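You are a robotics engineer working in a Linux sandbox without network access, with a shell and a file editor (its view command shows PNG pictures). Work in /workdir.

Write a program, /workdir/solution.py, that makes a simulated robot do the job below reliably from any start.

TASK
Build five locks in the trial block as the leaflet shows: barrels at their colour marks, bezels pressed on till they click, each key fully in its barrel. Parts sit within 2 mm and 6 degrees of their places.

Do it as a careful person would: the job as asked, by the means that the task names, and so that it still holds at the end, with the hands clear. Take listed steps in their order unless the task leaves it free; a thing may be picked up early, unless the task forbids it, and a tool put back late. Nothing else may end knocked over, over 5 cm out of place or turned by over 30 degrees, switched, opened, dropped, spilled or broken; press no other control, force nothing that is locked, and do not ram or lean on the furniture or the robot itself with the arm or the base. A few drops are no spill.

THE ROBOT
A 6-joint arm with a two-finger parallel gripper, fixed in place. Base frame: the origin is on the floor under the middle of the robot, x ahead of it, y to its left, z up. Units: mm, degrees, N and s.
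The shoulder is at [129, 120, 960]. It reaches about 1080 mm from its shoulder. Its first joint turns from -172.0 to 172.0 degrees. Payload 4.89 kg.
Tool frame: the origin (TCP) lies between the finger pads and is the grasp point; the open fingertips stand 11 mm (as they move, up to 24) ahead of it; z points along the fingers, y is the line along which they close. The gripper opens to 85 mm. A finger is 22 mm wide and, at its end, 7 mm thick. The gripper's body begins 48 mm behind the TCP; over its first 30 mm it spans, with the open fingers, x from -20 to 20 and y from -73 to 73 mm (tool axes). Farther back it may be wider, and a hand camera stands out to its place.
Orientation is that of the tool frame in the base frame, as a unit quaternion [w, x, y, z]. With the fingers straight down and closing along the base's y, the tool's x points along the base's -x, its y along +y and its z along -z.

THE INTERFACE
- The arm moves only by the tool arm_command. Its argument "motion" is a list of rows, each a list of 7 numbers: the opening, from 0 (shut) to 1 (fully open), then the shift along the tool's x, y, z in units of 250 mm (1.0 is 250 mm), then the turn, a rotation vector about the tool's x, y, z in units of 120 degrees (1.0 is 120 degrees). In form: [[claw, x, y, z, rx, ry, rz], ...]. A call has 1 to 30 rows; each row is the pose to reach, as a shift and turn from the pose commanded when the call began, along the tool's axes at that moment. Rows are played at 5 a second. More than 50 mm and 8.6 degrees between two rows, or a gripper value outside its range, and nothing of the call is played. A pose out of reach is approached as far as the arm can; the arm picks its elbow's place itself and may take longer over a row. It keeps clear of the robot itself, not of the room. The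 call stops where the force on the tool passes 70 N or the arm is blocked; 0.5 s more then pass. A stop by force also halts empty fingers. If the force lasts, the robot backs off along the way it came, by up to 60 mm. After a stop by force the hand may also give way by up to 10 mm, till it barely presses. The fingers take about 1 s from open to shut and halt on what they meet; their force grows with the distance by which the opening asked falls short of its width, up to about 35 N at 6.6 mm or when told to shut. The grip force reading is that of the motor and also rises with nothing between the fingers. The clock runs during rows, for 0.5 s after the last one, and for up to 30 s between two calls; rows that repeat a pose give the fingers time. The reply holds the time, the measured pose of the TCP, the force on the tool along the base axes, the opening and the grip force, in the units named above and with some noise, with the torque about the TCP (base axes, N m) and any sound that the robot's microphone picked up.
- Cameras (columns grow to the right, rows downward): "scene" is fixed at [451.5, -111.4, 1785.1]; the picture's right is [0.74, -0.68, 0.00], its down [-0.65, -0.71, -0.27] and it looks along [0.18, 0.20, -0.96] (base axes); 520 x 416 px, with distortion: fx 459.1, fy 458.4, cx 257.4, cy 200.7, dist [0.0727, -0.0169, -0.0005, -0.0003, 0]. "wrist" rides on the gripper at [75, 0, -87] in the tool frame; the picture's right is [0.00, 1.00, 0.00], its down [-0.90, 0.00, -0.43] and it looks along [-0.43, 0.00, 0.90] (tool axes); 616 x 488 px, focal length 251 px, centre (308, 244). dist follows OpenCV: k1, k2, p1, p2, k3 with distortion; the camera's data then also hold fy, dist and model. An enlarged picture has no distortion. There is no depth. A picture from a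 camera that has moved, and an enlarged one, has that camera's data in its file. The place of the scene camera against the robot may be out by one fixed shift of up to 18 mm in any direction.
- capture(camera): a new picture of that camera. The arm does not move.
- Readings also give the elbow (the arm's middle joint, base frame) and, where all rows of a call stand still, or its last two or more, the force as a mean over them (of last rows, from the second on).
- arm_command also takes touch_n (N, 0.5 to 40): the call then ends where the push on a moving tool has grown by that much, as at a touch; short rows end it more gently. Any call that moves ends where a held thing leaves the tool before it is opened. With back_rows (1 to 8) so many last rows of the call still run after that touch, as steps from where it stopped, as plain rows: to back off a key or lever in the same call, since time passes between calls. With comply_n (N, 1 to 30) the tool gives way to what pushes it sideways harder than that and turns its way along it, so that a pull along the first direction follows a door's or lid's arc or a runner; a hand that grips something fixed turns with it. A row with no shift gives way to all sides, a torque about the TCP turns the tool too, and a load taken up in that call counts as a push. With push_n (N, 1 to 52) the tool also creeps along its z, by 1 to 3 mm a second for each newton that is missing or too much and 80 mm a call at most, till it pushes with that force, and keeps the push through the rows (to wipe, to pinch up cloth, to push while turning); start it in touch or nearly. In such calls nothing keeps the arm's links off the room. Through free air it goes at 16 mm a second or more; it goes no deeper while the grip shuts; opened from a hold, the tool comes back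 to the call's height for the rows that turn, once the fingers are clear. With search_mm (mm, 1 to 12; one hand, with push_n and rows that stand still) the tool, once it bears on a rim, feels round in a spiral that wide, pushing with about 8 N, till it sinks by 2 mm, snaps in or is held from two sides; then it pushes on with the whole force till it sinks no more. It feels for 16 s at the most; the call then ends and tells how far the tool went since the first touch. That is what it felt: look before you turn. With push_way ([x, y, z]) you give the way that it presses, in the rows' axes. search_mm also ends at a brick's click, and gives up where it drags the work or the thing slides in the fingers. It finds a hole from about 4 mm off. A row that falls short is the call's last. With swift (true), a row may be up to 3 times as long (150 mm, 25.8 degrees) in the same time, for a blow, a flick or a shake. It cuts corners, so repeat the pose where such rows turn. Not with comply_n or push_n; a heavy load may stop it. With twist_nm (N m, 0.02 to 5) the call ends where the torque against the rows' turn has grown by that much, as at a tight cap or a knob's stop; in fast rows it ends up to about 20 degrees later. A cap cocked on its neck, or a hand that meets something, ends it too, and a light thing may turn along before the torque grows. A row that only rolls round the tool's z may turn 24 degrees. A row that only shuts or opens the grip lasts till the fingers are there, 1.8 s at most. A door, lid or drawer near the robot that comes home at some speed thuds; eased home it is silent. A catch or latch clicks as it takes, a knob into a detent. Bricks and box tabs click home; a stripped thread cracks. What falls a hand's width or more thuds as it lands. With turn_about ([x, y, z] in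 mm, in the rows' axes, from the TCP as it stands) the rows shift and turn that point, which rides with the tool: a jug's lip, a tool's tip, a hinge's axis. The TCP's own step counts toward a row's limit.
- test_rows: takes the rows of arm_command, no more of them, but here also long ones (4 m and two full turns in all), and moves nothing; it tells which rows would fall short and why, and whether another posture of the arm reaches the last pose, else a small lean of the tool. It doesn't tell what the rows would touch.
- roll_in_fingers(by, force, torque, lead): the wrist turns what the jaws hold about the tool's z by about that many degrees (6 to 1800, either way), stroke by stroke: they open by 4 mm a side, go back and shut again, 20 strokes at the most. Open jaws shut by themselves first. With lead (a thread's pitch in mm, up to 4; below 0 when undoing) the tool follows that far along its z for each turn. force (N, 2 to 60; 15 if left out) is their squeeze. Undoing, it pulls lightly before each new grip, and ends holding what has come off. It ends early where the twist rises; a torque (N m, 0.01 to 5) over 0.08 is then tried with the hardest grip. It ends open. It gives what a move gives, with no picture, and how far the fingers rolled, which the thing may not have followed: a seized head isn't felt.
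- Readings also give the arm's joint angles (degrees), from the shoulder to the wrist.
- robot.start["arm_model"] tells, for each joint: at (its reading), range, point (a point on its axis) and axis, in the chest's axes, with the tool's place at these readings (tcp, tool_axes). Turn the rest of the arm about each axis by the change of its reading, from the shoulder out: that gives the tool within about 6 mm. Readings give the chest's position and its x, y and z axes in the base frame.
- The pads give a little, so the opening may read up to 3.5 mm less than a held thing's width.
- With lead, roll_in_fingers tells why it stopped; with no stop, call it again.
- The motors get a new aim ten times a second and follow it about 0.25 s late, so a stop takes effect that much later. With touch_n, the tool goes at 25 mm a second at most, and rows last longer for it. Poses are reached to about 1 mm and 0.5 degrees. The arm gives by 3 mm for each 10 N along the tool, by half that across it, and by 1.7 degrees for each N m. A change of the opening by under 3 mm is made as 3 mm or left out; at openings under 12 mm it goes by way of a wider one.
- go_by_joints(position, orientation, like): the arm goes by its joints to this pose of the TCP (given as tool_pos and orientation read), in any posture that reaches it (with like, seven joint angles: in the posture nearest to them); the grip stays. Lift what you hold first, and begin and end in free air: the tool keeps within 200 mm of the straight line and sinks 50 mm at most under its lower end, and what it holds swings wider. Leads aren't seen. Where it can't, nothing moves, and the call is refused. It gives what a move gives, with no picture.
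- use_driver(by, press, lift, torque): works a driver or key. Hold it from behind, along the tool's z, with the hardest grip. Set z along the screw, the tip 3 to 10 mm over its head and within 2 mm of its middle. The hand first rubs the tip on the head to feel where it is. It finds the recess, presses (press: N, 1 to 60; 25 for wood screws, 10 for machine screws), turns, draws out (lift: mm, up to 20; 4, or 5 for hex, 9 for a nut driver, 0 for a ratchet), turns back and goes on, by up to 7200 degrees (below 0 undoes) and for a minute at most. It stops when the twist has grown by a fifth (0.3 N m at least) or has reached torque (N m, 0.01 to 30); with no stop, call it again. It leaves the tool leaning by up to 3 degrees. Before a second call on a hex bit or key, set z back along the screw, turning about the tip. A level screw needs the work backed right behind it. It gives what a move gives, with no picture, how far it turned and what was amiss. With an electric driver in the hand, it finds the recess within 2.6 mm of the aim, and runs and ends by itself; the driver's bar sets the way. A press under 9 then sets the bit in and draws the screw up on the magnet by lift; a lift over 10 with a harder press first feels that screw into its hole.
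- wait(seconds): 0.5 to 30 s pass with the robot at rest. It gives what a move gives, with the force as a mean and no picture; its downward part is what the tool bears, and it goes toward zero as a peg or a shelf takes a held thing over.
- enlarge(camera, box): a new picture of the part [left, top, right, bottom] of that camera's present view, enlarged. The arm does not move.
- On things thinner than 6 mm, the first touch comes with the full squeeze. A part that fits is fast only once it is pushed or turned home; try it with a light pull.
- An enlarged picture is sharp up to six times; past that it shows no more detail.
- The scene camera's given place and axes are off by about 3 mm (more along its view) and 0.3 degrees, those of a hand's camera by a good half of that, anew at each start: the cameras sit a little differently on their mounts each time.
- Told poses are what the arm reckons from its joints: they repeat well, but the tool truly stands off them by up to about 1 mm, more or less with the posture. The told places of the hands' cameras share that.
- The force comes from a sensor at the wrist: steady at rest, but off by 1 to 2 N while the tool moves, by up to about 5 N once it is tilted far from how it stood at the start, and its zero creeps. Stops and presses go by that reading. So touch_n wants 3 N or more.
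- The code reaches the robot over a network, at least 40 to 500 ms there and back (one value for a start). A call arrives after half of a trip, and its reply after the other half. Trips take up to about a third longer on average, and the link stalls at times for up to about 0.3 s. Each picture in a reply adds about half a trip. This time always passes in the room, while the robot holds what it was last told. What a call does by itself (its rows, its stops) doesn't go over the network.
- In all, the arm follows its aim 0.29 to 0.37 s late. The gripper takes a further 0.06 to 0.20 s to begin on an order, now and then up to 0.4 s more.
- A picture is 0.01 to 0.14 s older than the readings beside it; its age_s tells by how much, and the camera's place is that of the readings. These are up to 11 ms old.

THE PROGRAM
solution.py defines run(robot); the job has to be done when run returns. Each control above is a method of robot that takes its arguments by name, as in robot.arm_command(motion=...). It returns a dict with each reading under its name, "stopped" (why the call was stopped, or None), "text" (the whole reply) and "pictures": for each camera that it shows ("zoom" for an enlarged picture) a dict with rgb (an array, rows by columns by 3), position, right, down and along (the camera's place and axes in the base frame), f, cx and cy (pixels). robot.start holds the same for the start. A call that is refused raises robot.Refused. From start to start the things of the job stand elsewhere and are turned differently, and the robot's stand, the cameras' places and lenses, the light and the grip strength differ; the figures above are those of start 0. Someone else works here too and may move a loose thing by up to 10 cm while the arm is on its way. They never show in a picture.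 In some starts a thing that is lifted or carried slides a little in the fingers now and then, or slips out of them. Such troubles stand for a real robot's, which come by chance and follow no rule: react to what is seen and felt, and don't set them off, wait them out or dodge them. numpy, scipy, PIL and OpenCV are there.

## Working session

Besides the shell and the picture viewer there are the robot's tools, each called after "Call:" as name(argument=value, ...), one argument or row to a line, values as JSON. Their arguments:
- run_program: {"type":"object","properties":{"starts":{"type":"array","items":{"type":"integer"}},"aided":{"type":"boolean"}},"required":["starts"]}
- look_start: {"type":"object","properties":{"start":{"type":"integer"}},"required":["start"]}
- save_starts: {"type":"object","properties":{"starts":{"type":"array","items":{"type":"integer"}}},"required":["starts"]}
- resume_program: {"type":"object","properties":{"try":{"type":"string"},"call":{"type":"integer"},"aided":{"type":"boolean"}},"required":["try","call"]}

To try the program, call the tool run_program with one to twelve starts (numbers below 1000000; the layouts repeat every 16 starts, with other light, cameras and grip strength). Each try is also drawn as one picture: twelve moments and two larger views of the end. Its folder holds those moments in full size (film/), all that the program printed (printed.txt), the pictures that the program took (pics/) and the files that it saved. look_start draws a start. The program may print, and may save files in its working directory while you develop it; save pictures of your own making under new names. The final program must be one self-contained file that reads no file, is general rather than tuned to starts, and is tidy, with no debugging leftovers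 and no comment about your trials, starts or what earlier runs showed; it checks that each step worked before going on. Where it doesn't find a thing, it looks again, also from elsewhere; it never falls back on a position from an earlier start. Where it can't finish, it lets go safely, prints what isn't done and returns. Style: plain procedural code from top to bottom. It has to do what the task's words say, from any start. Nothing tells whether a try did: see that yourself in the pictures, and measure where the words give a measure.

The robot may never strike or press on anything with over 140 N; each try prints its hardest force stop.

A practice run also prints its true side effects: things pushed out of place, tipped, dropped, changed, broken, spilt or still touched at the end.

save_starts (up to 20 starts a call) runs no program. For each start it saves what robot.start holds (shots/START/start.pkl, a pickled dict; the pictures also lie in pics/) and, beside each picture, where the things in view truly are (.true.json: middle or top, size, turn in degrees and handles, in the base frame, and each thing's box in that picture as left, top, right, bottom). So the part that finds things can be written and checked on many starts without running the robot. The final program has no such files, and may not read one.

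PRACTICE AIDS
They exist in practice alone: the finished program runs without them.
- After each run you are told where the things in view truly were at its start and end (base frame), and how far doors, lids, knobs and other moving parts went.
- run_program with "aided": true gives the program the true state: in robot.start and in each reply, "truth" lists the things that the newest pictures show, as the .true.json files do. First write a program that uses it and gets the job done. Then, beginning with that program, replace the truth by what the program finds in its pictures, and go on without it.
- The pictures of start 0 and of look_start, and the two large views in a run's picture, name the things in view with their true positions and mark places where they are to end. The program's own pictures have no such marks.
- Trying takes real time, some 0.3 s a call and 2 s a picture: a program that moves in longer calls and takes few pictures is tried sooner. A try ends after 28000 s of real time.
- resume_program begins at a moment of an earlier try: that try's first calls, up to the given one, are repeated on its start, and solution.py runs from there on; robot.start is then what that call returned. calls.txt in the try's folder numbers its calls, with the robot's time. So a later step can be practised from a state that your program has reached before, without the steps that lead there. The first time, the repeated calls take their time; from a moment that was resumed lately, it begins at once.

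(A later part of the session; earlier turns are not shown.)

View /workdir/pics/a.png

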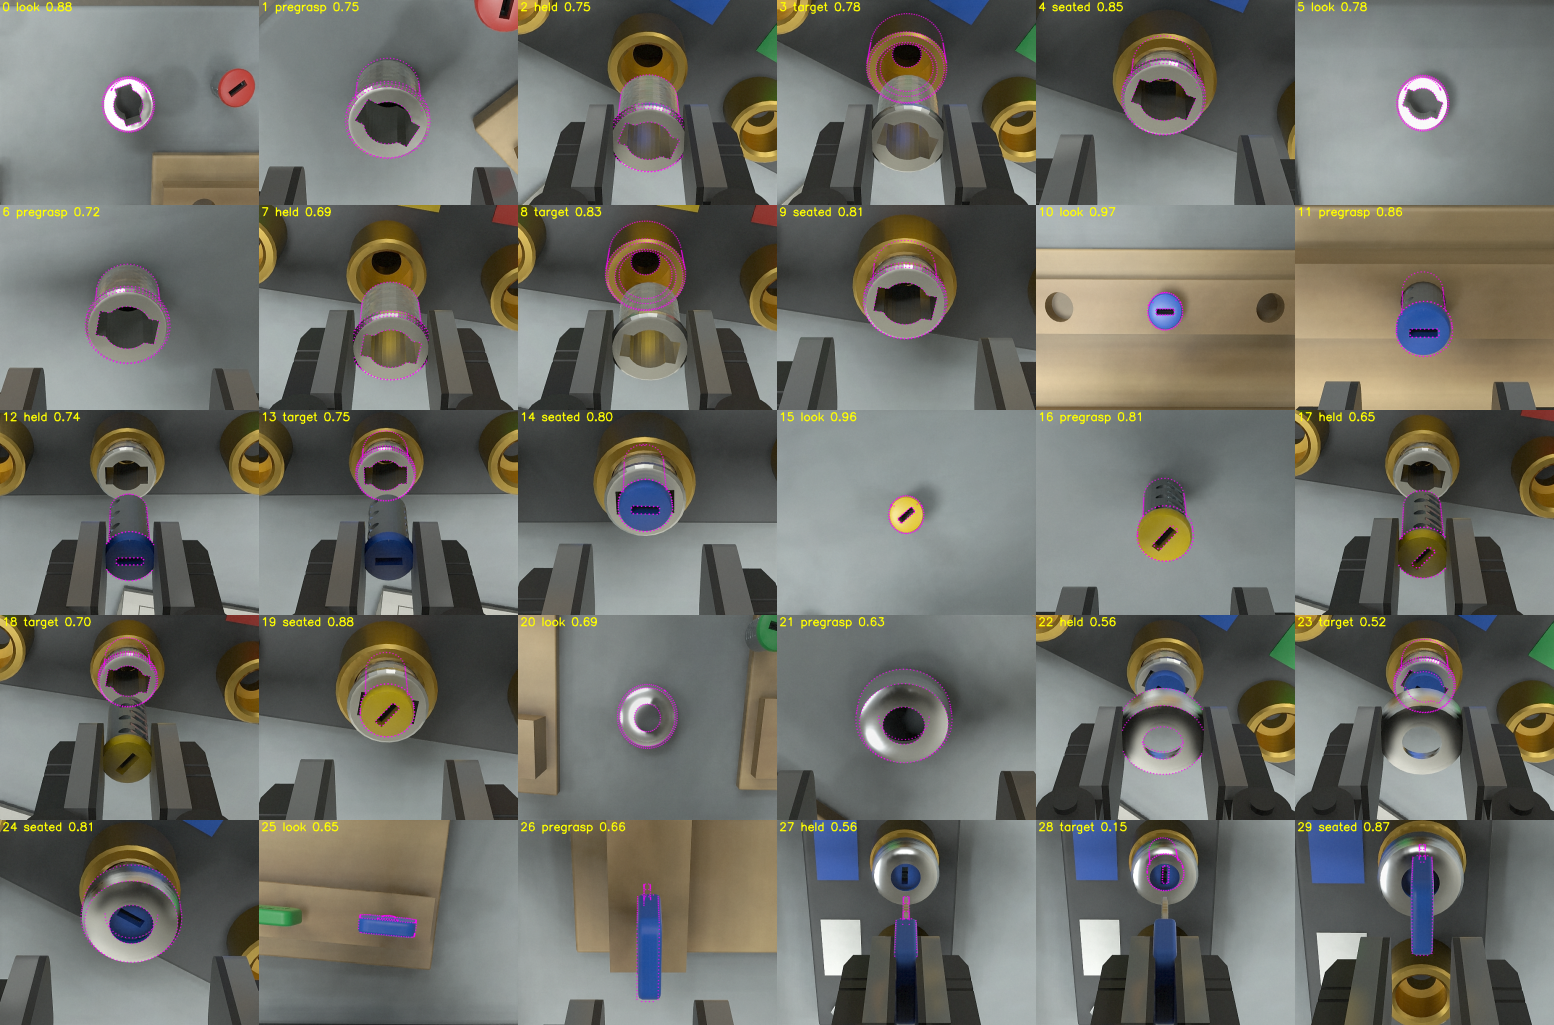

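```bash
cd /workdir; wc -l src/*.py dev/*.py; cat src/a_head.py src/b_shapes.py
```

```text
   95 src/a_head.py
  199 src/b_shapes.py
  170 src/c_fit.py
  175 src/c_motion.py
   56 src/d_marks.py
  237 src/e_search.py
   85 src/f_setup.py
  121 src/g_handle.py
   33 dev/base.py
   25 dev/lib.py
   19 dev/log.py
   17 dev/main_data.py
   25 dev/main_x1.py
    8 dev/mont.py
   21 dev/s.py
    7 dev/show.py
   33 dev/t1.py
   17 dev/t10.py
   16 dev/t11.py
   27 dev/t12.py
    3 dev/t13.py
    8 dev/t14.py
   13 dev/t15.py
   12 dev/t16.py
   15 dev/t17.py
   11 dev/t18.py
    6 dev/t19.py
    4 dev/t2.py
    4 dev/t20.py
   15 dev/t21.py
   15 dev/t22.py
   17 dev/t23.py
   47 dev/t3.py
   17 dev/t4.py
   10 dev/t5.py
    8 dev/t6.py
    9 dev/t7.py
   22 dev/t8.py
   15 dev/t9.py
   77 dev/v0.py
 1714 total
"""Builds five locks in the trial block: housings, barrels, bezels, then keys.

Things are found by fitting the edges of their known shapes to pictures of the
wrist camera. Poses are 4 x 4 matrices in the base frame, in mm and degrees. A
part's frame has its origin in the middle of its top, z up and x along its
grooves, slot or blade.
"""
import itertools

import cv2
import numpy as np
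from scipy import ndimage
from scipy.spatial.transform import Rotation

X, Y, Z = np.eye(3)
HUES = {"red": 0.0, "yellow": 50.0, "green": 132.0, "blue": 223.0}
COLOURS = (*HUES, "white")

CAMERA_AT = np.array([75.0, 0.0, -87.4])
CAMERA_AXES = np.array([[0, 1, 0], [-0.90358, 0, -0.42842], [-0.42842, 0, 0.90358]])
SIGHT = np.array([-0.08, 0.0, 1.0])    # a line of sight that passes the fingers, in the tool frame
FULL_OPENING = 85.0
ARM_LENGTH, WRIST_ASIDE, WRIST_LINK, WRIST_TO_TCP = 817.0, 133.0, 100.0, 242.0

PITCH = 56.0            # from socket to socket
MARK_AHEAD = 32.2       # from a socket to its colour mark
PLATE_TOP = 14.0        # heights over the table
SOCKET_TOP = 34.0


class Trouble(Exception):
    """A step cannot be done."""


# ---------------------------------------------------------------- geometry

def unit(v):
    return v / np.maximum(np.linalg.norm(v, axis=-1, keepdims=True), 1e-9)


def frame(axes=np.eye(3), origin=(0, 0, 0)):
    pose = np.eye(4)
    pose[:3, :3], pose[:3, 3] = axes, origin
    return pose


def shift(v):
    return frame(origin=v)


def turn(v):
    return frame(Rotation.from_rotvec(np.asarray(v, float), degrees=True).as_matrix())


def inverse(pose):
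    return frame(pose[:3, :3].T, -pose[:3, 3] @ pose[:3, :3])


def apply(pose, points):
    return np.asarray(points, float) @ pose[:3, :3].T + pose[:3, 3]


def turn_of(pose):
    return Rotation.from_matrix(pose[:3, :3]).as_rotvec(degrees=True)


def angle(a, b):
    return np.degrees(np.arccos(np.clip(unit(a) @ unit(b), -1, 1)))


def heading(v):
    return np.degrees(np.arctan2(v[1], v[0]))


def wrapped(degrees, period=360.0):
    return (degrees + period / 2) % period - period / 2


def lattice(*ticks):
    return np.stack(np.meshgrid(*ticks, indexing="ij"), -1).reshape(-1, len(ticks))


def span(reach, step):
    return np.arange(-np.round(reach / step), np.round(reach / step) + 1) * step


def hand_down(origin, yaw=0.0):
    """The tool with its fingers down; at yaw 0 the camera is on the robot's side."""
    return shift(origin) @ turn(yaw * Z) @ turn(180 * Y)


def fingertip(opening):
    """How far the fingertips stand ahead of the TCP."""
    return np.sqrt(57.15 ** 2 - (opening / 2 - 5) ** 2) - 32.9


# ---------------------------------------------------------------- shapes
# An edge sample is a row: point, tangent, the normals of the two faces that
# meet there, and whether they meet in a crease. A solid is a tube (inner and
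# outer radius, bottom, top) or a box (middle, half sizes).

def edge_rows(points, tangents, first, second, crease):
    columns = np.broadcast_arrays(points, tangents, first, second)
    return np.column_stack([*columns, np.full(len(points), float(crease))])


def line(a, b, first=Z, second=Z, crease=True, step=1.0):
    a, b = np.asarray(a, float), np.asarray(b, float)
    count = max(1, int(np.linalg.norm(b - a) / step))
    points = a + np.outer((np.arange(count) + 0.5) / count, b - a)
    return edge_rows(points, unit(b - a), first, second, crease)


def outline(corners, z, normal=Z):
    ends = [(*c, z) for c in corners]
    return np.vstack([line(a, b, normal, normal) for a, b in zip(ends, ends[1:] + ends[:1])])


def turned(profile, creases):
    """Edges of a body of revolution; its profile (r, z) runs out over the top and down."""
    profile = np.array(profile, float)
    normals = unit(np.diff(profile, axis=0)[:, ::-1] * [-1, 1])
    rows = []
    for i, (r, z) in enumerate(profile[1:-1], 1):
        a = np.linspace(0, 2 * np.pi, int(2 * np.pi * r), endpoint=False)
        out = np.column_stack([np.cos(a), np.sin(a), 0 * a])
        faces = [n[0] * out + n[1] * Z for n in normals[i - 1:i + 1]]
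        rows.append(edge_rows(r * out + z * Z, np.cross(Z, out), *faces, i in creases))
    for (r, top), (r_next, foot), normal in zip(profile, profile[1:], normals):
        if r == r_next and normal[0] > 0 and top - foot > 2:
            for a in np.arange(0, 360, 10):
                out, left, right = (turn((a + d) * Z)[:3, 0] for d in (0, -5, 5))
                rows.append(line(r * out + top * Z, r * out + foot * Z, left, right, False))
    return np.vstack(rows)


def slab(corners, half, rounding=0.0, step=1.0):
    """Edges of a plate with an outline (x, z), clockwise, that reaches from y = -half to half."""
    corners = np.insert(np.array(corners, float), 1, 0, axis=1)
    ahead = np.roll(corners, -1, axis=0)
    normals = unit(np.cross(ahead - corners, Y))
    rows = []
    for a, b, normal, before in zip(corners, ahead, normals, np.roll(normals, 1, axis=0)):
        for side in (Y, -Y):
            inset = half * side - 0.25 * rounding * (side + normal)
            rows.append(line(a + inset, b + inset, normal, side, step=step))
        flat = (half - rounding) * Y
        rows.append(line(a - flat, a + flat, before, normal, not rounding, step))
    return np.vstack(rows)


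def box(x0, x1, y0, y1, z0, z1):
    low, high = np.array([x0, y0, z0], float), np.array([x1, y1, z1], float)
    return (low + high) / 2, np.abs(high - low) / 2


def shape(edges, tubes=(), boxes=(), name="", **facts):
    edges = np.vstack(edges)
    points = edges[:, :3]
    points = points[np.argsort(-np.linalg.norm(points - (points.min(0) + points.max(0)) / 2, axis=1))]
    hull = points[np.unique(np.round(points / 4.5), axis=0, return_index=True)[1]]
    return dict(name=name, edges=edges, hull=hull, tubes=list(tubes), boxes=list(boxes), **facts)


def distance(form, pose, points):
    """Signed distance of points from the solids of a shape."""
    local = (points - pose[:3, 3]) @ pose[:3, :3]
    least = np.full(local.shape[:-1], np.inf)
    r = np.hypot(local[..., 0], local[..., 1])
    gaps = [np.abs(local - middle) - half for middle, half in form["boxes"]]
    gaps += [np.stack([np.maximum(r - outer, inner - r if inner else -np.inf),
                       np.maximum(local[..., 2] - top, foot - local[..., 2])], -1)
             for inner, outer, foot, top in form["tubes"]]
    for gap in gaps:
        outside = np.sqrt((np.maximum(gap, 0) ** 2).sum(-1))
        least = np.minimum(least, outside + np.minimum(gap.max(-1), 0))
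    return least


def mirrored(half):
    """A whole outline from its half with x > 0."""
    return list(half) + [(-x, v) for x, v in reversed(half)]


def fingers(opening):
    """The sides of the fingers that face the wrist camera, in the tool frame."""
    tip, rows, boxes = fingertip(opening), [], []
    for side in (1, -1):
        pad, strip, back, link = side * (opening / 2 + np.array([0, 1.6, 6.6, 12.5]))
        near, far = tip - 38.05, tip - 4.25
        rows += [line((11, y, near), (11, y, far), X, X) for y in (strip, back)]
        rows += [line((11, strip, z), (11, back, z), X, X, step=0.4) for z in (near, far)]
        boxes += [box(-11.5, 11.5, pad - 0.8 * side, back, -60, tip - 3),
                  box(-13, 9, back, link + 3 * side, -60, tip - 8)]
    return shape(rows, boxes=boxes)


def hand_points(opening):
    """Points on the outside of the fingers, the gripper's body and its camera, in the tool frame."""
    tip, pad = fingertip(opening), opening / 2
    levels = [(tip - k, 11, pad + 6.6) for k in (0, 3, 6)]
    levels += [(tip - k, 11, pad + 13) for k in range(9, 36, 4)]
    levels += [(tip - 38, 14, pad + 20), (tip - 45, 14, pad + 31), (tip - 54, 20, pad + 36)]
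    levels += [(z, 20, 64 + opening / 9) for z in (-42, -52, -65, -78)]
    points = []
    for z, x, y in levels:
        half = lattice(np.linspace(-x, x, 7), np.linspace(pad if z > -45 else 5, y, 4), [z])
        points += [half, half * (1, -1, 1)]
    points += [ring(45, z, count=16)[:, :3] for z in range(-80, -200, -20)]
    points.append(CAMERA_AT + lattice(span(20, 10), span(20, 10), (-30, -15, 0, 14)))
    points.append(lattice((-85, -70, -55), span(20, 10), (-135, -110, -90, -72)))
    return np.vstack(points)


def ring(r, z, normal=None, middle=(0, 0), count=12):
    """Samples on a circle, facing along `normal`, else outward."""
    a = np.linspace(0, 2 * np.pi, count, endpoint=False)
    out = np.column_stack([np.cos(a), np.sin(a), 0 * a])
    facing = out if normal is None else normal
    return edge_rows(r * out + (*middle, z), np.cross(Z, out), facing, facing, True)


def rectangle(x0, x1, y0, y1, z):
    return outline([(x0, y0), (x1, y0), (x1, y1), (x0, y1)], z)[::3]


def stepped(steps, holes=(), trim=()):
    """A fixture of boxes (x0, x1, half length, top) with rows of five holes (x, radius, top)."""
    holes = [(x, y, r, top) for x, r, top in holes for y in span(100, 50)]
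    rows = [rectangle(x0, x1, -y, y, top) for x0, x1, y, top in steps]
    rows += [ring(r, top, Z, (x, y), 16) for x, y, r, top in holes]
    return shape([*rows, *trim], boxes=[box(x0, x1, -y, y, 0, top) for x0, x1, y, top in steps], holes=holes)


BORE_ARC = [(6.5 * np.cos(a), 6.5 * np.sin(a)) for a in np.radians(np.linspace(34, 90, 7))]
BORE_HALF = mirrored([(8.2, 3.65), *BORE_ARC[:-1]])
BORE = BORE_HALF + [(-x, -y) for x, y in BORE_HALF]
SLOT = [(3.85, 1.25), (-3.85, 1.25), (-3.85, -1.25), (3.85, -1.25)]
KEY_HEAD = mirrored([(8.6, 0), (10.7, -0.8), (11.6, -3), (12.5, -17.6), (8.5, -23)])
KEY_BLADE = mirrored([(5.1, -23), (5.1, -27), (3.5, -27), (3.5, -34), (2.4, -41.5),
                      (3.5, -45), (2.4, -52.6), (0.2, -56.3)])
KEY_EYE = mirrored([(4.1, -2.4), (4.1, -5.6)])

MARKS = [rectangle(-42.5, -22, y - 17, y + 17, PLATE_TOP) for y in span(2 * PITCH, PITCH)]
BOLTS = [ring(4.5, PLATE_TOP + 2, Z, middle) for middle in lattice((-36, 12), (-152, 152))]
PLATE = stepped([(-48.5, 24.5, 164.5, PLATE_TOP)], trim=MARKS + BOLTS)
TRAY_FLOOR = (-60, 60, 125, 8)
HOLED_TRAY = stepped([TRAY_FLOOR, (18, 52, 120, 19), (-47, -23, 120, 22)],
                     holes=[(35, 10.25, 19), (-35, 6.5, 22)])
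KEY_TRAY = stepped([TRAY_FLOOR, (23, 47, 120, 31)])
KEY_ROW = (35.0, 64.4)   # x and height of the keys' tops in their tray
LEAFLET = shape([line((0, -225, z), (0, 225, z), step=20) for z in span(160, 20) + 160],
                boxes=[box(0, 150, -225, 225, 0, 320)])
LEAFLET_LEAN = turn(24 * Y)

SOCKET = shape(
    [turned([(0, -13.5), (5.7, -13.5), (9.93, -13.5), (9.93, -1.5), (11.33, 0), (14, 0),
             (15, -1), (15, -20), (0, -20)], creases=(1, 3, 4, 5, 6))],
    tubes=[(9.93, 15, -20, -1), (11.33, 14, -2, 0)], name="socket")
HOUSING = shape(
    [turned([(0, 0), (10.95, 0), (11.5, -0.55), (11.5, -2), (9.5, -2), (9.5, -23.2),
             (8.8, -24), (0, -24)], creases=(1, 2, 3, 6)),
     outline(BORE, 0), outline(BORE, -24, -Z)],
    tubes=[(0, 11.5, -2, -0.4), (0, 9.5, -23.6, 0)], name="housing", length=24.0, radius=11.5,
    skin=np.vstack([ring(9.6, 0, Z, count=24), ring(9.5, -12), ring(8.3, -24, -Z)]))
BARREL_BODY = turned([(0, 0), (6.9, 0), (7.5, -0.6), (7.5, -4), (6.2, -4), (6.2, -28.2), (5.4, -29),
                      (4, -29), (4, -30.6), (3.5, -30.6), (3.5, -33), (0, -33)], creases=(3, 4))
BARREL = shape(   # the bare metal mirrors the table, so the coloured cap and its slot count thrice
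    [BARREL_BODY, *[BARREL_BODY[BARREL_BODY[:, 2] > -4.1]] * 2, *[outline(SLOT, 0)] * 3],
    tubes=[(0, 7.5, -4, -0.4), (0, 6.2, -28.6, 0), (0, 3.5, -33, 0)], name="barrel", length=33.0,
    radius=7.5, skin=np.vstack([ring(4.8, 0, Z, count=24), ring(7.5, -2.2, count=24)]))
BEZEL = shape(
    [turned([(5.93, -1.4), (5.93, 0), (10.5, -0.1), (12.6, -0.9), (13.8, -3), (13.8, -8.6), (13.5, -9.2),
             (12, -9.2), (12, -5.3), (7.3, -5.3), (7.3, -1.4)], creases=(1, 3, 6, 7, 9))],
    tubes=[(12, 13.7, -9, -3), (7.4, 12.5, -5.2, -1), (6, 10, -1.4, -0.1)], name="bezel", length=9.2,
    radius=13.8, skin=np.vstack([ring(8.5, 0, Z, count=24), ring(13.8, -5), ring(10, -5.3, -Z)]))
KEY = shape(
    [slab(KEY_HEAD, 3, rounding=1.0), slab(KEY_BLADE, 1)]
    + [line((a[0], y, a[1]), (b[0], y, b[1]), y / 3 * Y, y / 3 * Y)
       for a, b in zip(KEY_EYE, KEY_EYE[1:] + KEY_EYE[:1]) for y in (3, -3)],
    boxes=[box(-11.4, 11.4, -2.8, 2.8, -19, -0.8), box(-8.5, 8.5, -2.8, 2.8, -22.8, -0.2),
           box(-2.4, 2.4, -1, 1, -53, -22)], name="key", length=56.4, radius=12.5,
    skin=np.vstack([line((-8, 0, 0), (8, 0, 0))]
                   + [line((-8, y, -12), (8, y, -12), y / 3 * Y, y / 3 * Y) for y in (3, -3)]))
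PARTS = (HOUSING, BARREL, BEZEL, KEY)


# How the parts are handled. hold: how far under its top a part is gripped; sinks: how far the
# fingertips may reach past that; width: what lies between the pads; seat: the height of its top
# over the socket's when it is in; travel: how far it goes in; push: the force that seats it.
HOUSING.update(hold=1.2, sinks=(6, 3.5), width=23.0, seat=10.5, travel=13.5, push=8)
BARREL.update(hold=2.3, sinks=(4.5, 3, 0.7), width=15.0, seat=14.5, travel=29.0, push=8)
BEZEL.update(hold=5.3, sinks=(2.2, 1), width=27.6, seat=16.0, travel=7.7, push=35)
KEY.update(hold=8.0, sinks=(8, 4), width=6.0, seat=41.5, travel=29.4, push=12)
```

```bash
cd /workdir; cat src/c_fit.py src/c_motion.py
```

```text
# ---------------------------------------------------------------- pictures and edge fitting

def view_of(picture, position=None):
    """A picture with its camera's data."""
    u, _, vt = np.linalg.svd([picture["right"], picture["down"], picture["along"]])
    rgb = np.asarray(picture["rgb"], np.uint8)
    return dict(rgb=rgb, axes=u @ vt, f=float(picture["f"]), fields={}, hiders=[],
                at=np.array(picture["position"] if position is None else position, float),
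                centre=np.array([picture["cx"], picture["cy"]]) - 0.5)


def project(view, points):
    local = (points - view["at"]) @ view["axes"].T
    return view["f"] * local[..., :2] / np.maximum(local[..., 2:], 1) + view["centre"]


def on_level(view, pixels, z):
    """Where the rays of some pixels meet the height z."""
    flat = (np.asarray(pixels) - view["centre"]) / view["f"]
    rays = flat @ view["axes"][:2] + view["axes"][2]
    return view["at"] + rays * (z - view["at"][2]) / np.minimum(rays[..., 2:], -1e-3)


def in_picture(view, pixels, margin=3):
    return ((pixels > margin) & (pixels < np.array(view["rgb"].shape[1::-1]) - 1 - margin)).all(-1)


def mm_per_pixel(view, point):
    return max((point - view["at"]) @ view["axes"][2], 1) / view["f"]


def sample(image, pixels):
    """Values of an image at a table of pixels."""
    values = cv2.remap(image, pixels.astype(np.float32), None, cv2.INTER_LINEAR)
    return values.reshape(*pixels.shape[:2], -1)


def toned(view):
    """The picture, smoothed, on a scale on which dark and light edges weigh alike."""
    if "toned" not in view["fields"]:
        tones = 16 * np.sqrt(view["rgb"].astype(np.float32) + 8)
        view["fields"]["toned"] = cv2.GaussianBlur(tones, (0, 0), 0.8)
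    return view["fields"]["toned"]


def edge_field(view, shrink, blur):
    """Edge directions as doubled angles, of length 1 on a clear edge."""
    if (shrink, blur) not in view["fields"]:
        small = cv2.resize(toned(view), None, fx=1 / shrink, fy=1 / shrink, interpolation=cv2.INTER_AREA)
        gx, gy = (cv2.Sobel(small, -1, *d) / 8 for d in ((1, 0), (0, 1)))
        xx, yy, xy = (gx * gx).sum(2), (gy * gy).sum(2), (gx * gy).sum(2)
        field = np.dstack([xx - yy, 2 * xy]) / (xx + yy + 14)[..., None]
        view["fields"][shrink, blur] = cv2.GaussianBlur(field, (0, 0), blur) if blur else field
    return view["fields"][shrink, blur]


SIGHT_STEPS = np.array([0.7, 1.3, 2, 3, 4.5, 6, 8, 10, 13, 16, 20, 25, 31, 38, 46, 55])


def seen_edges(view, form, pose, others=(), most=None):
    """Points and tangents, in the shape's frame, of the edges that this view shows."""
    rows = form["edges"]
    sight = apply(inverse(pose), view["at"]) - rows[:, :3]
    first, second = (sight * rows[:, 6:9]).sum(1) > 0, (sight * rows[:, 9:12]).sum(1) > 0
    rows = rows[(first != second) | (first & (rows[:, 12] > 0))]
    if most:
        rows = rows[np.linspace(0, len(rows) - 1, min(len(rows), most)).astype(int)]
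    points = apply(pose, rows[:, :3])
    rays = points[:, None] + SIGHT_STEPS[:, None] * unit(view["at"] - points)[:, None]
    clear = np.ones(len(rows), bool)
    for other, place in [(form, pose), *others, *view["hiders"]]:
        if other is form or distance(other, place, pose[:3, 3]) < 70:
            clear &= (distance(other, place, rays) > -0.15).all(1)
    return rows[clear, :3], rows[clear, 3:6]


def scan(view, form, pose, offsets, grain, blur=0.0, others=(), most=None):
    """How well the edges match with the shape shifted by each offset, and which share is in view.

    Edges along the chief direction and across it count apart, so a straight line scores little.
    """
    points, tangents = seen_edges(view, form, pose, others, most)
    if len(points) < 8:
        return np.zeros(len(offsets)), np.zeros(len(offsets))
    points = apply(pose, points)
    shrink = max(1, int(round(grain / mm_per_pixel(view, pose[:3, 3]))))
    way = unit(project(view, points + 0.05 * tangents @ pose[:3, :3].T) - project(view, points))
    wanted = np.column_stack([way[:, 1] ** 2 - way[:, 0] ** 2, -2 * way[:, 0] * way[:, 1]])
    lens = np.vstack([view["f"] * view["axes"][:2] + np.outer(view["centre"] + 0.5, view["axes"][2]),
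                      shrink * view["axes"][2]])
    here = ((points - view["at"]) @ lens.T).astype(np.float32)
    moved = (offsets @ lens.T).astype(np.float32)
    depth = moved[:, 2:] + here[:, 2]
    u, v = ((moved[:, k:k + 1] + here[:, k]) / depth - 0.5 for k in (0, 1))
    field = edge_field(view, shrink, blur)
    inside = ((u > 0) & (v > 0) & (u < field.shape[1] - 1) & (v < field.shape[0] - 1)).mean(1)
    found = cv2.remap(field, u, v, cv2.INTER_LINEAR).reshape(len(offsets), -1)
    chief = wanted @ wanted.sum(0) > 0
    halves = [(wanted * half[:, None]).ravel() / max(half.sum(), 4) for half in (chief, ~chief)]
    scores = found @ np.float32(halves).T
    return 0.8 * scores.min(1) + 0.2 * scores.max(1), inside


def match(views, form, pose, offsets=np.zeros((1, 3)), grain=0.25, least=0.6, **options):
    """The mean edge match over the views; where under `least` views show the shape it fades."""
    total = np.zeros((2, len(offsets)))
    for view, first in itertools.product(views, range(0, len(offsets), 8000)):
        total[:, first:first + 8000] += scan(view, form, pose, offsets[first:first + 8000], grain, **options)
    return total[0] / np.maximum(total[1], least)


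def nearest_edges(view, pixels, normals, reach):
    """For each pixel the offset along its normal to the best edge within reach, and its weight."""
    steps = span(reach + 1.5, 0.5 if reach < 6 else 1.0)
    across = normals[:, ::-1] * [1, -1]
    lines = pixels[:, None] + steps[:, None] * normals[:, None]
    tones = sum(sample(toned(view), lines + k * across[:, None]) for k in (-1.5, 0, 1.5)) / 3
    slope = np.linalg.norm(tones[:, 4:] - tones[:, :-4], axis=2) / (steps[4] - steps[0])
    before, middle, after = slope[:, :-2], slope[:, 1:-1], slope[:, 2:]
    steps = steps[3:-3]
    merit = ((middle >= before) & (middle > after)) * middle / (middle + 8) * np.exp(-(steps / reach) ** 2)
    best = np.arange(len(pixels)), merit.argmax(1)
    a, b, c = before[best], middle[best], after[best]
    fine = np.clip(0.5 * (a - c) / np.minimum(a - 2 * b + c, -1e-6), -0.5, 0.5)
    weight = (merit[best] > 0) * in_picture(view, pixels, reach + 2) * b ** 2 / (b ** 2 + 16)
    return steps[best[1]] + fine * (steps[1] - steps[0]), weight


FREE = (20, 20, 20, 30, 30, 30)
UPRIGHT = (20, 20, 20, 0.01, 0.01, 30)
SHIFT_ONLY = (20, 20, 20, 0.01, 0.01, 0.01)


def fit(views, form, pose, reaches, leeway=FREE, others=(), expected=None):
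    """Moves a pose till the shape's edges lie on the pictures' edges.

    reaches: how far (mm) edges are looked for in each round. leeway: how far the pose may
    stray from the expected one, along and about the base axes (or as a 6 x 6 stiffness).
    """
    expected = pose if expected is None else expected
    prior = np.asarray(leeway, float) if np.ndim(leeway) == 2 else np.diag(1 / np.square(leeway))
    for reach in reaches:
        slopes, gaps, weights, widths = [np.zeros((0, 6))], [[]], [[]], [[]]
        for view in views:
            points, tangents = seen_edges(view, form, pose, others)
            if len(points) < 8:
                continue
            points = apply(pose, points)
            pixels = project(view, points)
            way = project(view, points + 0.05 * tangents @ pose[:3, :3].T) - pixels
            normals = unit(way)[:, ::-1] * [1, -1]
            pixel_reach = max(1.6, reach / mm_per_pixel(view, pose[:3, 3]))
            gap, weight = nearest_edges(view, pixels, normals, pixel_reach)
            slope = np.column_stack([((project(view, points + 0.01 * d) - pixels) * normals).sum(1) / 0.01
                                     for d in (X, Y, Z)])
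            slopes.append(np.hstack([slope, np.radians(np.cross(points - pose[:3, 3], slope))]))
            gaps.append(gap)
            weights.append(weight)
            widths.append(np.full(len(gap), pixel_reach / 2.5))
        slopes, gaps, weights, widths = (np.concatenate(a) for a in (slopes, gaps, weights, widths))
        strayed = np.r_[pose[:3, 3] - expected[:3, 3], turn_of(pose @ inverse(expected))]
        step = np.zeros(6)
        for _ in range(4):
            w = weights / (1 + ((gaps - slopes @ step) / widths) ** 2) / (1 + widths ** 2) / 3
            step = np.linalg.solve(slopes.T @ (slopes * w[:, None]) + prior,
                                   slopes.T @ (w * gaps) - prior @ strayed)
        pose = frame(turn(step[3:])[:3, :3] @ pose[:3, :3], pose[:3, 3] + step[:3])
    return pose


# ---------------------------------------------------------------- moving and looking

def note(job, reply):
    w, x, y, z = reply["orientation"]
    job["tool"] = frame(Rotation.from_quat([x, y, z, w]).as_matrix(), reply["tool_pos"])
    job["reply"] = reply
    return reply


def between(a, b, share):
    return frame(turn(share * turn_of(b @ inverse(a)))[:3, :3] @ a[:3, :3],
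                 a[:3, 3] + share * (b[:3, 3] - a[:3, 3]))


def straight(a, b, step=45.0, swing=8.0):
    """Poses for the rows that lead from a to b."""
    count = max(np.linalg.norm(b[:3, 3] - a[:3, 3]) / step,
                np.linalg.norm(turn_of(b @ inverse(a))) / swing, 1)
    count = int(np.ceil(count))
    return [between(a, b, (k + 1) / count) for k in range(count)]


def rows_for(job, poses):
    steps = [inverse(job["aim"]) @ pose for pose in poses]
    return [[job["grip"] / FULL_OPENING, *map(float, s[:3, 3] / 250), *map(float, turn_of(s) / 120)]
            for s in steps]


def play(job, poses, **options):
    """Runs the tool through these poses and keeps track of the pose that is commanded."""
    for first in range(0, len(poses), 30):
        chunk = poses[first:first + 30]
        reply = note(job, job["robot"].arm_command(motion=rows_for(job, chunk), **options))
        off = np.linalg.norm(job["tool"][:3, 3] - chunk[-1][:3, 3])
        free = np.linalg.norm(reply["ft_force"]) < 6
        share = 1 if reply["stopped"] or "push_n" in options or (free and off > 1.1) else 0.25 * free
        job["aim"] = between(chunk[-1], job["tool"], share)
        if reply["stopped"]:
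            break
    return reply


def move(job, target, step=45.0, **options):
    return play(job, straight(job["aim"], target, step), **options)


def set_grip(job, opening):
    job["grip"] = float(np.clip(opening, 0, FULL_OPENING))
    return play(job, [job["aim"]] * 2)["opening"]


def posture(job, tool):
    """For a pose of the tool: how far the arm is stretched, its last joint's angle, its wrist's joints."""
    wrist = apply(tool, (0, 0, -WRIST_TO_TCP))
    out = wrist - job["base"]
    bearing = heading(out) - np.degrees(np.arcsin(WRIST_ASIDE / max(np.hypot(*out[:2]), WRIST_ASIDE)))
    across = turn(bearing * Z)[:3, 1]
    link = unit(np.cross(tool[:3, 2], across))
    first = wrist - WRIST_LINK * link - WRIST_ASIDE * across
    roll = np.degrees(np.arctan2(link @ tool[:3, 1], -link @ tool[:3, 0]))
    return np.linalg.norm(first - job["base"]) / ARM_LENGTH, roll, np.array([wrist, wrist - WRIST_LINK * link, first])


def things(job, but=()):
    """All that is known to stand on the table, as (shape, pose)."""
    parts = [(p["form"], p["pose"]) for p in job["parts"] if not any(p is other for other in but)]
    return [job["leaflet"], *job["fixtures"], *((SOCKET, pose) for pose in job["sockets"]), *parts]


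def gap(job, points, obstacles, enough=10.0):
    """The least distance of some points from the table and the obstacles, up to `enough`."""
    least = min(enough, points[:, 2].min() - job["block"][2, 3])
    for form, pose in obstacles:
        near = points[np.abs(points - pose[:3, 3]).max(1) < 60 + enough] if form["name"] else points
        if len(near):
            least = min(least, distance(form, pose, near).min())
    return least


def arm_fits(job, tool, obstacles):
    stretch, roll, joints = posture(job, tool)
    return 0.4 < stretch < 0.98 and abs(roll) < 165 and gap(job, joints, obstacles, 70) > 62


def moving_points(job):
    """Points on the hand and on what it holds, in the tool frame."""
    if job["held"] is None:
        return hand_points(job["grip"])
    part, in_hand = job["held"]
    return np.vstack([hand_points(part["form"]["width"]), apply(in_hand, part["form"]["hull"])])


def raised(job, tool, height):
    """The tool straight above this pose, with nothing of it lower than `height` over the table."""
    return shift(max(job["block"][2, 3] + height - apply(tool, moving_points(job))[:, 2].min(), 0) * Z) @ tool


def swept(job, a, b):
    """Poses for the rows from a to b, such that the last joint turns evenly, within its range."""
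    swing = np.cross(a[:3, 2], b[:3, 2])
    swing = unit(swing) * angle(a[:3, 2], b[:3, 2])
    rolls = posture(job, a)[1], posture(job, b)[1]
    for count in itertools.count(1):
        poses = [a]
        for share in np.arange(1, count + 1) / count:
            pose = frame(turn(share * swing)[:3, :3] @ a[:3, :3], between(a, b, share)[:3, 3])
            poses.append(pose @ turn((np.interp(share, (0, 1), rolls) - posture(job, pose)[1]) * Z))
        if all(len(straight(p, q)) == 1 for p, q in zip(poses, poses[1:])):
            return poses[1:]


def travel(job, target):
    """Goes up, across what stands in between (round the leaflet, if need be) and down to the target."""
    obstacles, points, ahead = things(job), moving_points(job), job["block"][:3, 0]
    for detour, height in itertools.product((False, True), (55, 75, 95, 120, 150)):
        ends = [raised(job, pose, height) for pose in (job["aim"], target)]
        fronts = [shift(-detour * max((p[:3, 3] - job["block"][:3, 3]) @ ahead + 60, 0) * ahead) @ p for p in ends]
        path = straight(ends[0], fronts[0]) * detour + swept(job, *fronts) + straight(fronts[1], ends[1]) * detour
        checks = [between(a, b, share) for a, b in zip(ends[:1] + path, path) for share in (0.5, 1)]
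        if all(gap(job, apply(pose, points), obstacles, 15) > 14 for pose in checks):
            break
    up, down = (straight(a, b) + [b] if np.linalg.norm(a - b) > 0.1 else [] for a, b in
                ((job["aim"], ends[0]), (ends[1], target)))
    reply = play(job, up + path + path[-1:] * bool(down) + down[:-1])
    if reply["stopped"] and job["held"] is None:
        raise Trouble("the arm was stopped on its way: " + reply["stopped"])


def viewpoint(job, point, away, yaw=0.0, least_lean=0):
    """A pose of the tool from which the camera sees the point, as steeply as the arm and the room allow."""
    outward = unit((point - job["base"]) * (1, 1, 0))
    upright = hand_down((0, 0, 0), yaw) @ shift(-CAMERA_AT - away * SIGHT)
    for lean, way in itertools.product(range(least_lean, 60, 5), (job["block"][:3, 0], outward)):
        tool = shift(point) @ turn(lean * np.cross(way, Z)) @ upright
        obstacles = things(job)
        if (arm_fits(job, tool, obstacles)
                and gap(job, apply(tool, hand_points(job["grip"])), obstacles, 30) > 25):
            return tool
    return None


def wrist_view(job, picture):
    """A wrist picture, placed by the tool's reading and the camera's measured mount."""
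    view = view_of(picture)
    view["tool"] = frame(view["axes"].T @ CAMERA_AXES, job["tool"][:3, 3])
    view["at"] = apply(view["tool"], job["camera_at"])
    view["hiders"] = [(fingers(job["reply"]["opening"]), view["tool"])]
    return view


def look(job, point, width):
    """An enlarged wrist picture round a point, about `width` mm across."""
    whole = job["robot"].start["pictures"]["wrist"]
    size = np.array(whole["rgb"].shape[1::-1])
    camera = dict(at=apply(job["tool"], job["camera_at"]), axes=CAMERA_AXES @ job["tool"][:3, :3].T,
                  f=whole["f"], centre=size / 2)
    half = size / 2 * np.clip(width / mm_per_pixel(camera, point) / size[0], 1 / 6, 0.9)
    middle = np.clip(project(camera, point), half, size - half)
    reply = job["robot"].enlarge(camera="wrist", box=[float(v) for v in (*middle - half, *middle + half)])
    return wrist_view(job, reply["pictures"]["zoom"])


def measure_camera_mount(job):
    """Finds where the wrist camera truly sits, from the fingers in its picture."""
    form = fingers(set_grip(job, 40))
    view = look(job, apply(job["tool"], (11, 0, 0)), 75)
    view["hiders"] = []
    offsets = lattice(span(6, 0.4), span(6, 0.4), span(9, 0.5))
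    best = offsets[match([view], form, view["tool"], offsets, grain=0.4).argmax()]
    seen = fit([view], form, shift(best) @ view["tool"], (0.6, 0.4, 0.3, 0.2), SHIFT_ONLY)
    if match([view], form, seen)[0] < 0.4:
        raise Trouble("the fingers are not seen in the wrist camera")
    job["camera_at"] = job["camera_at"] - apply(inverse(view["tool"]), seen[:3, 3])
```

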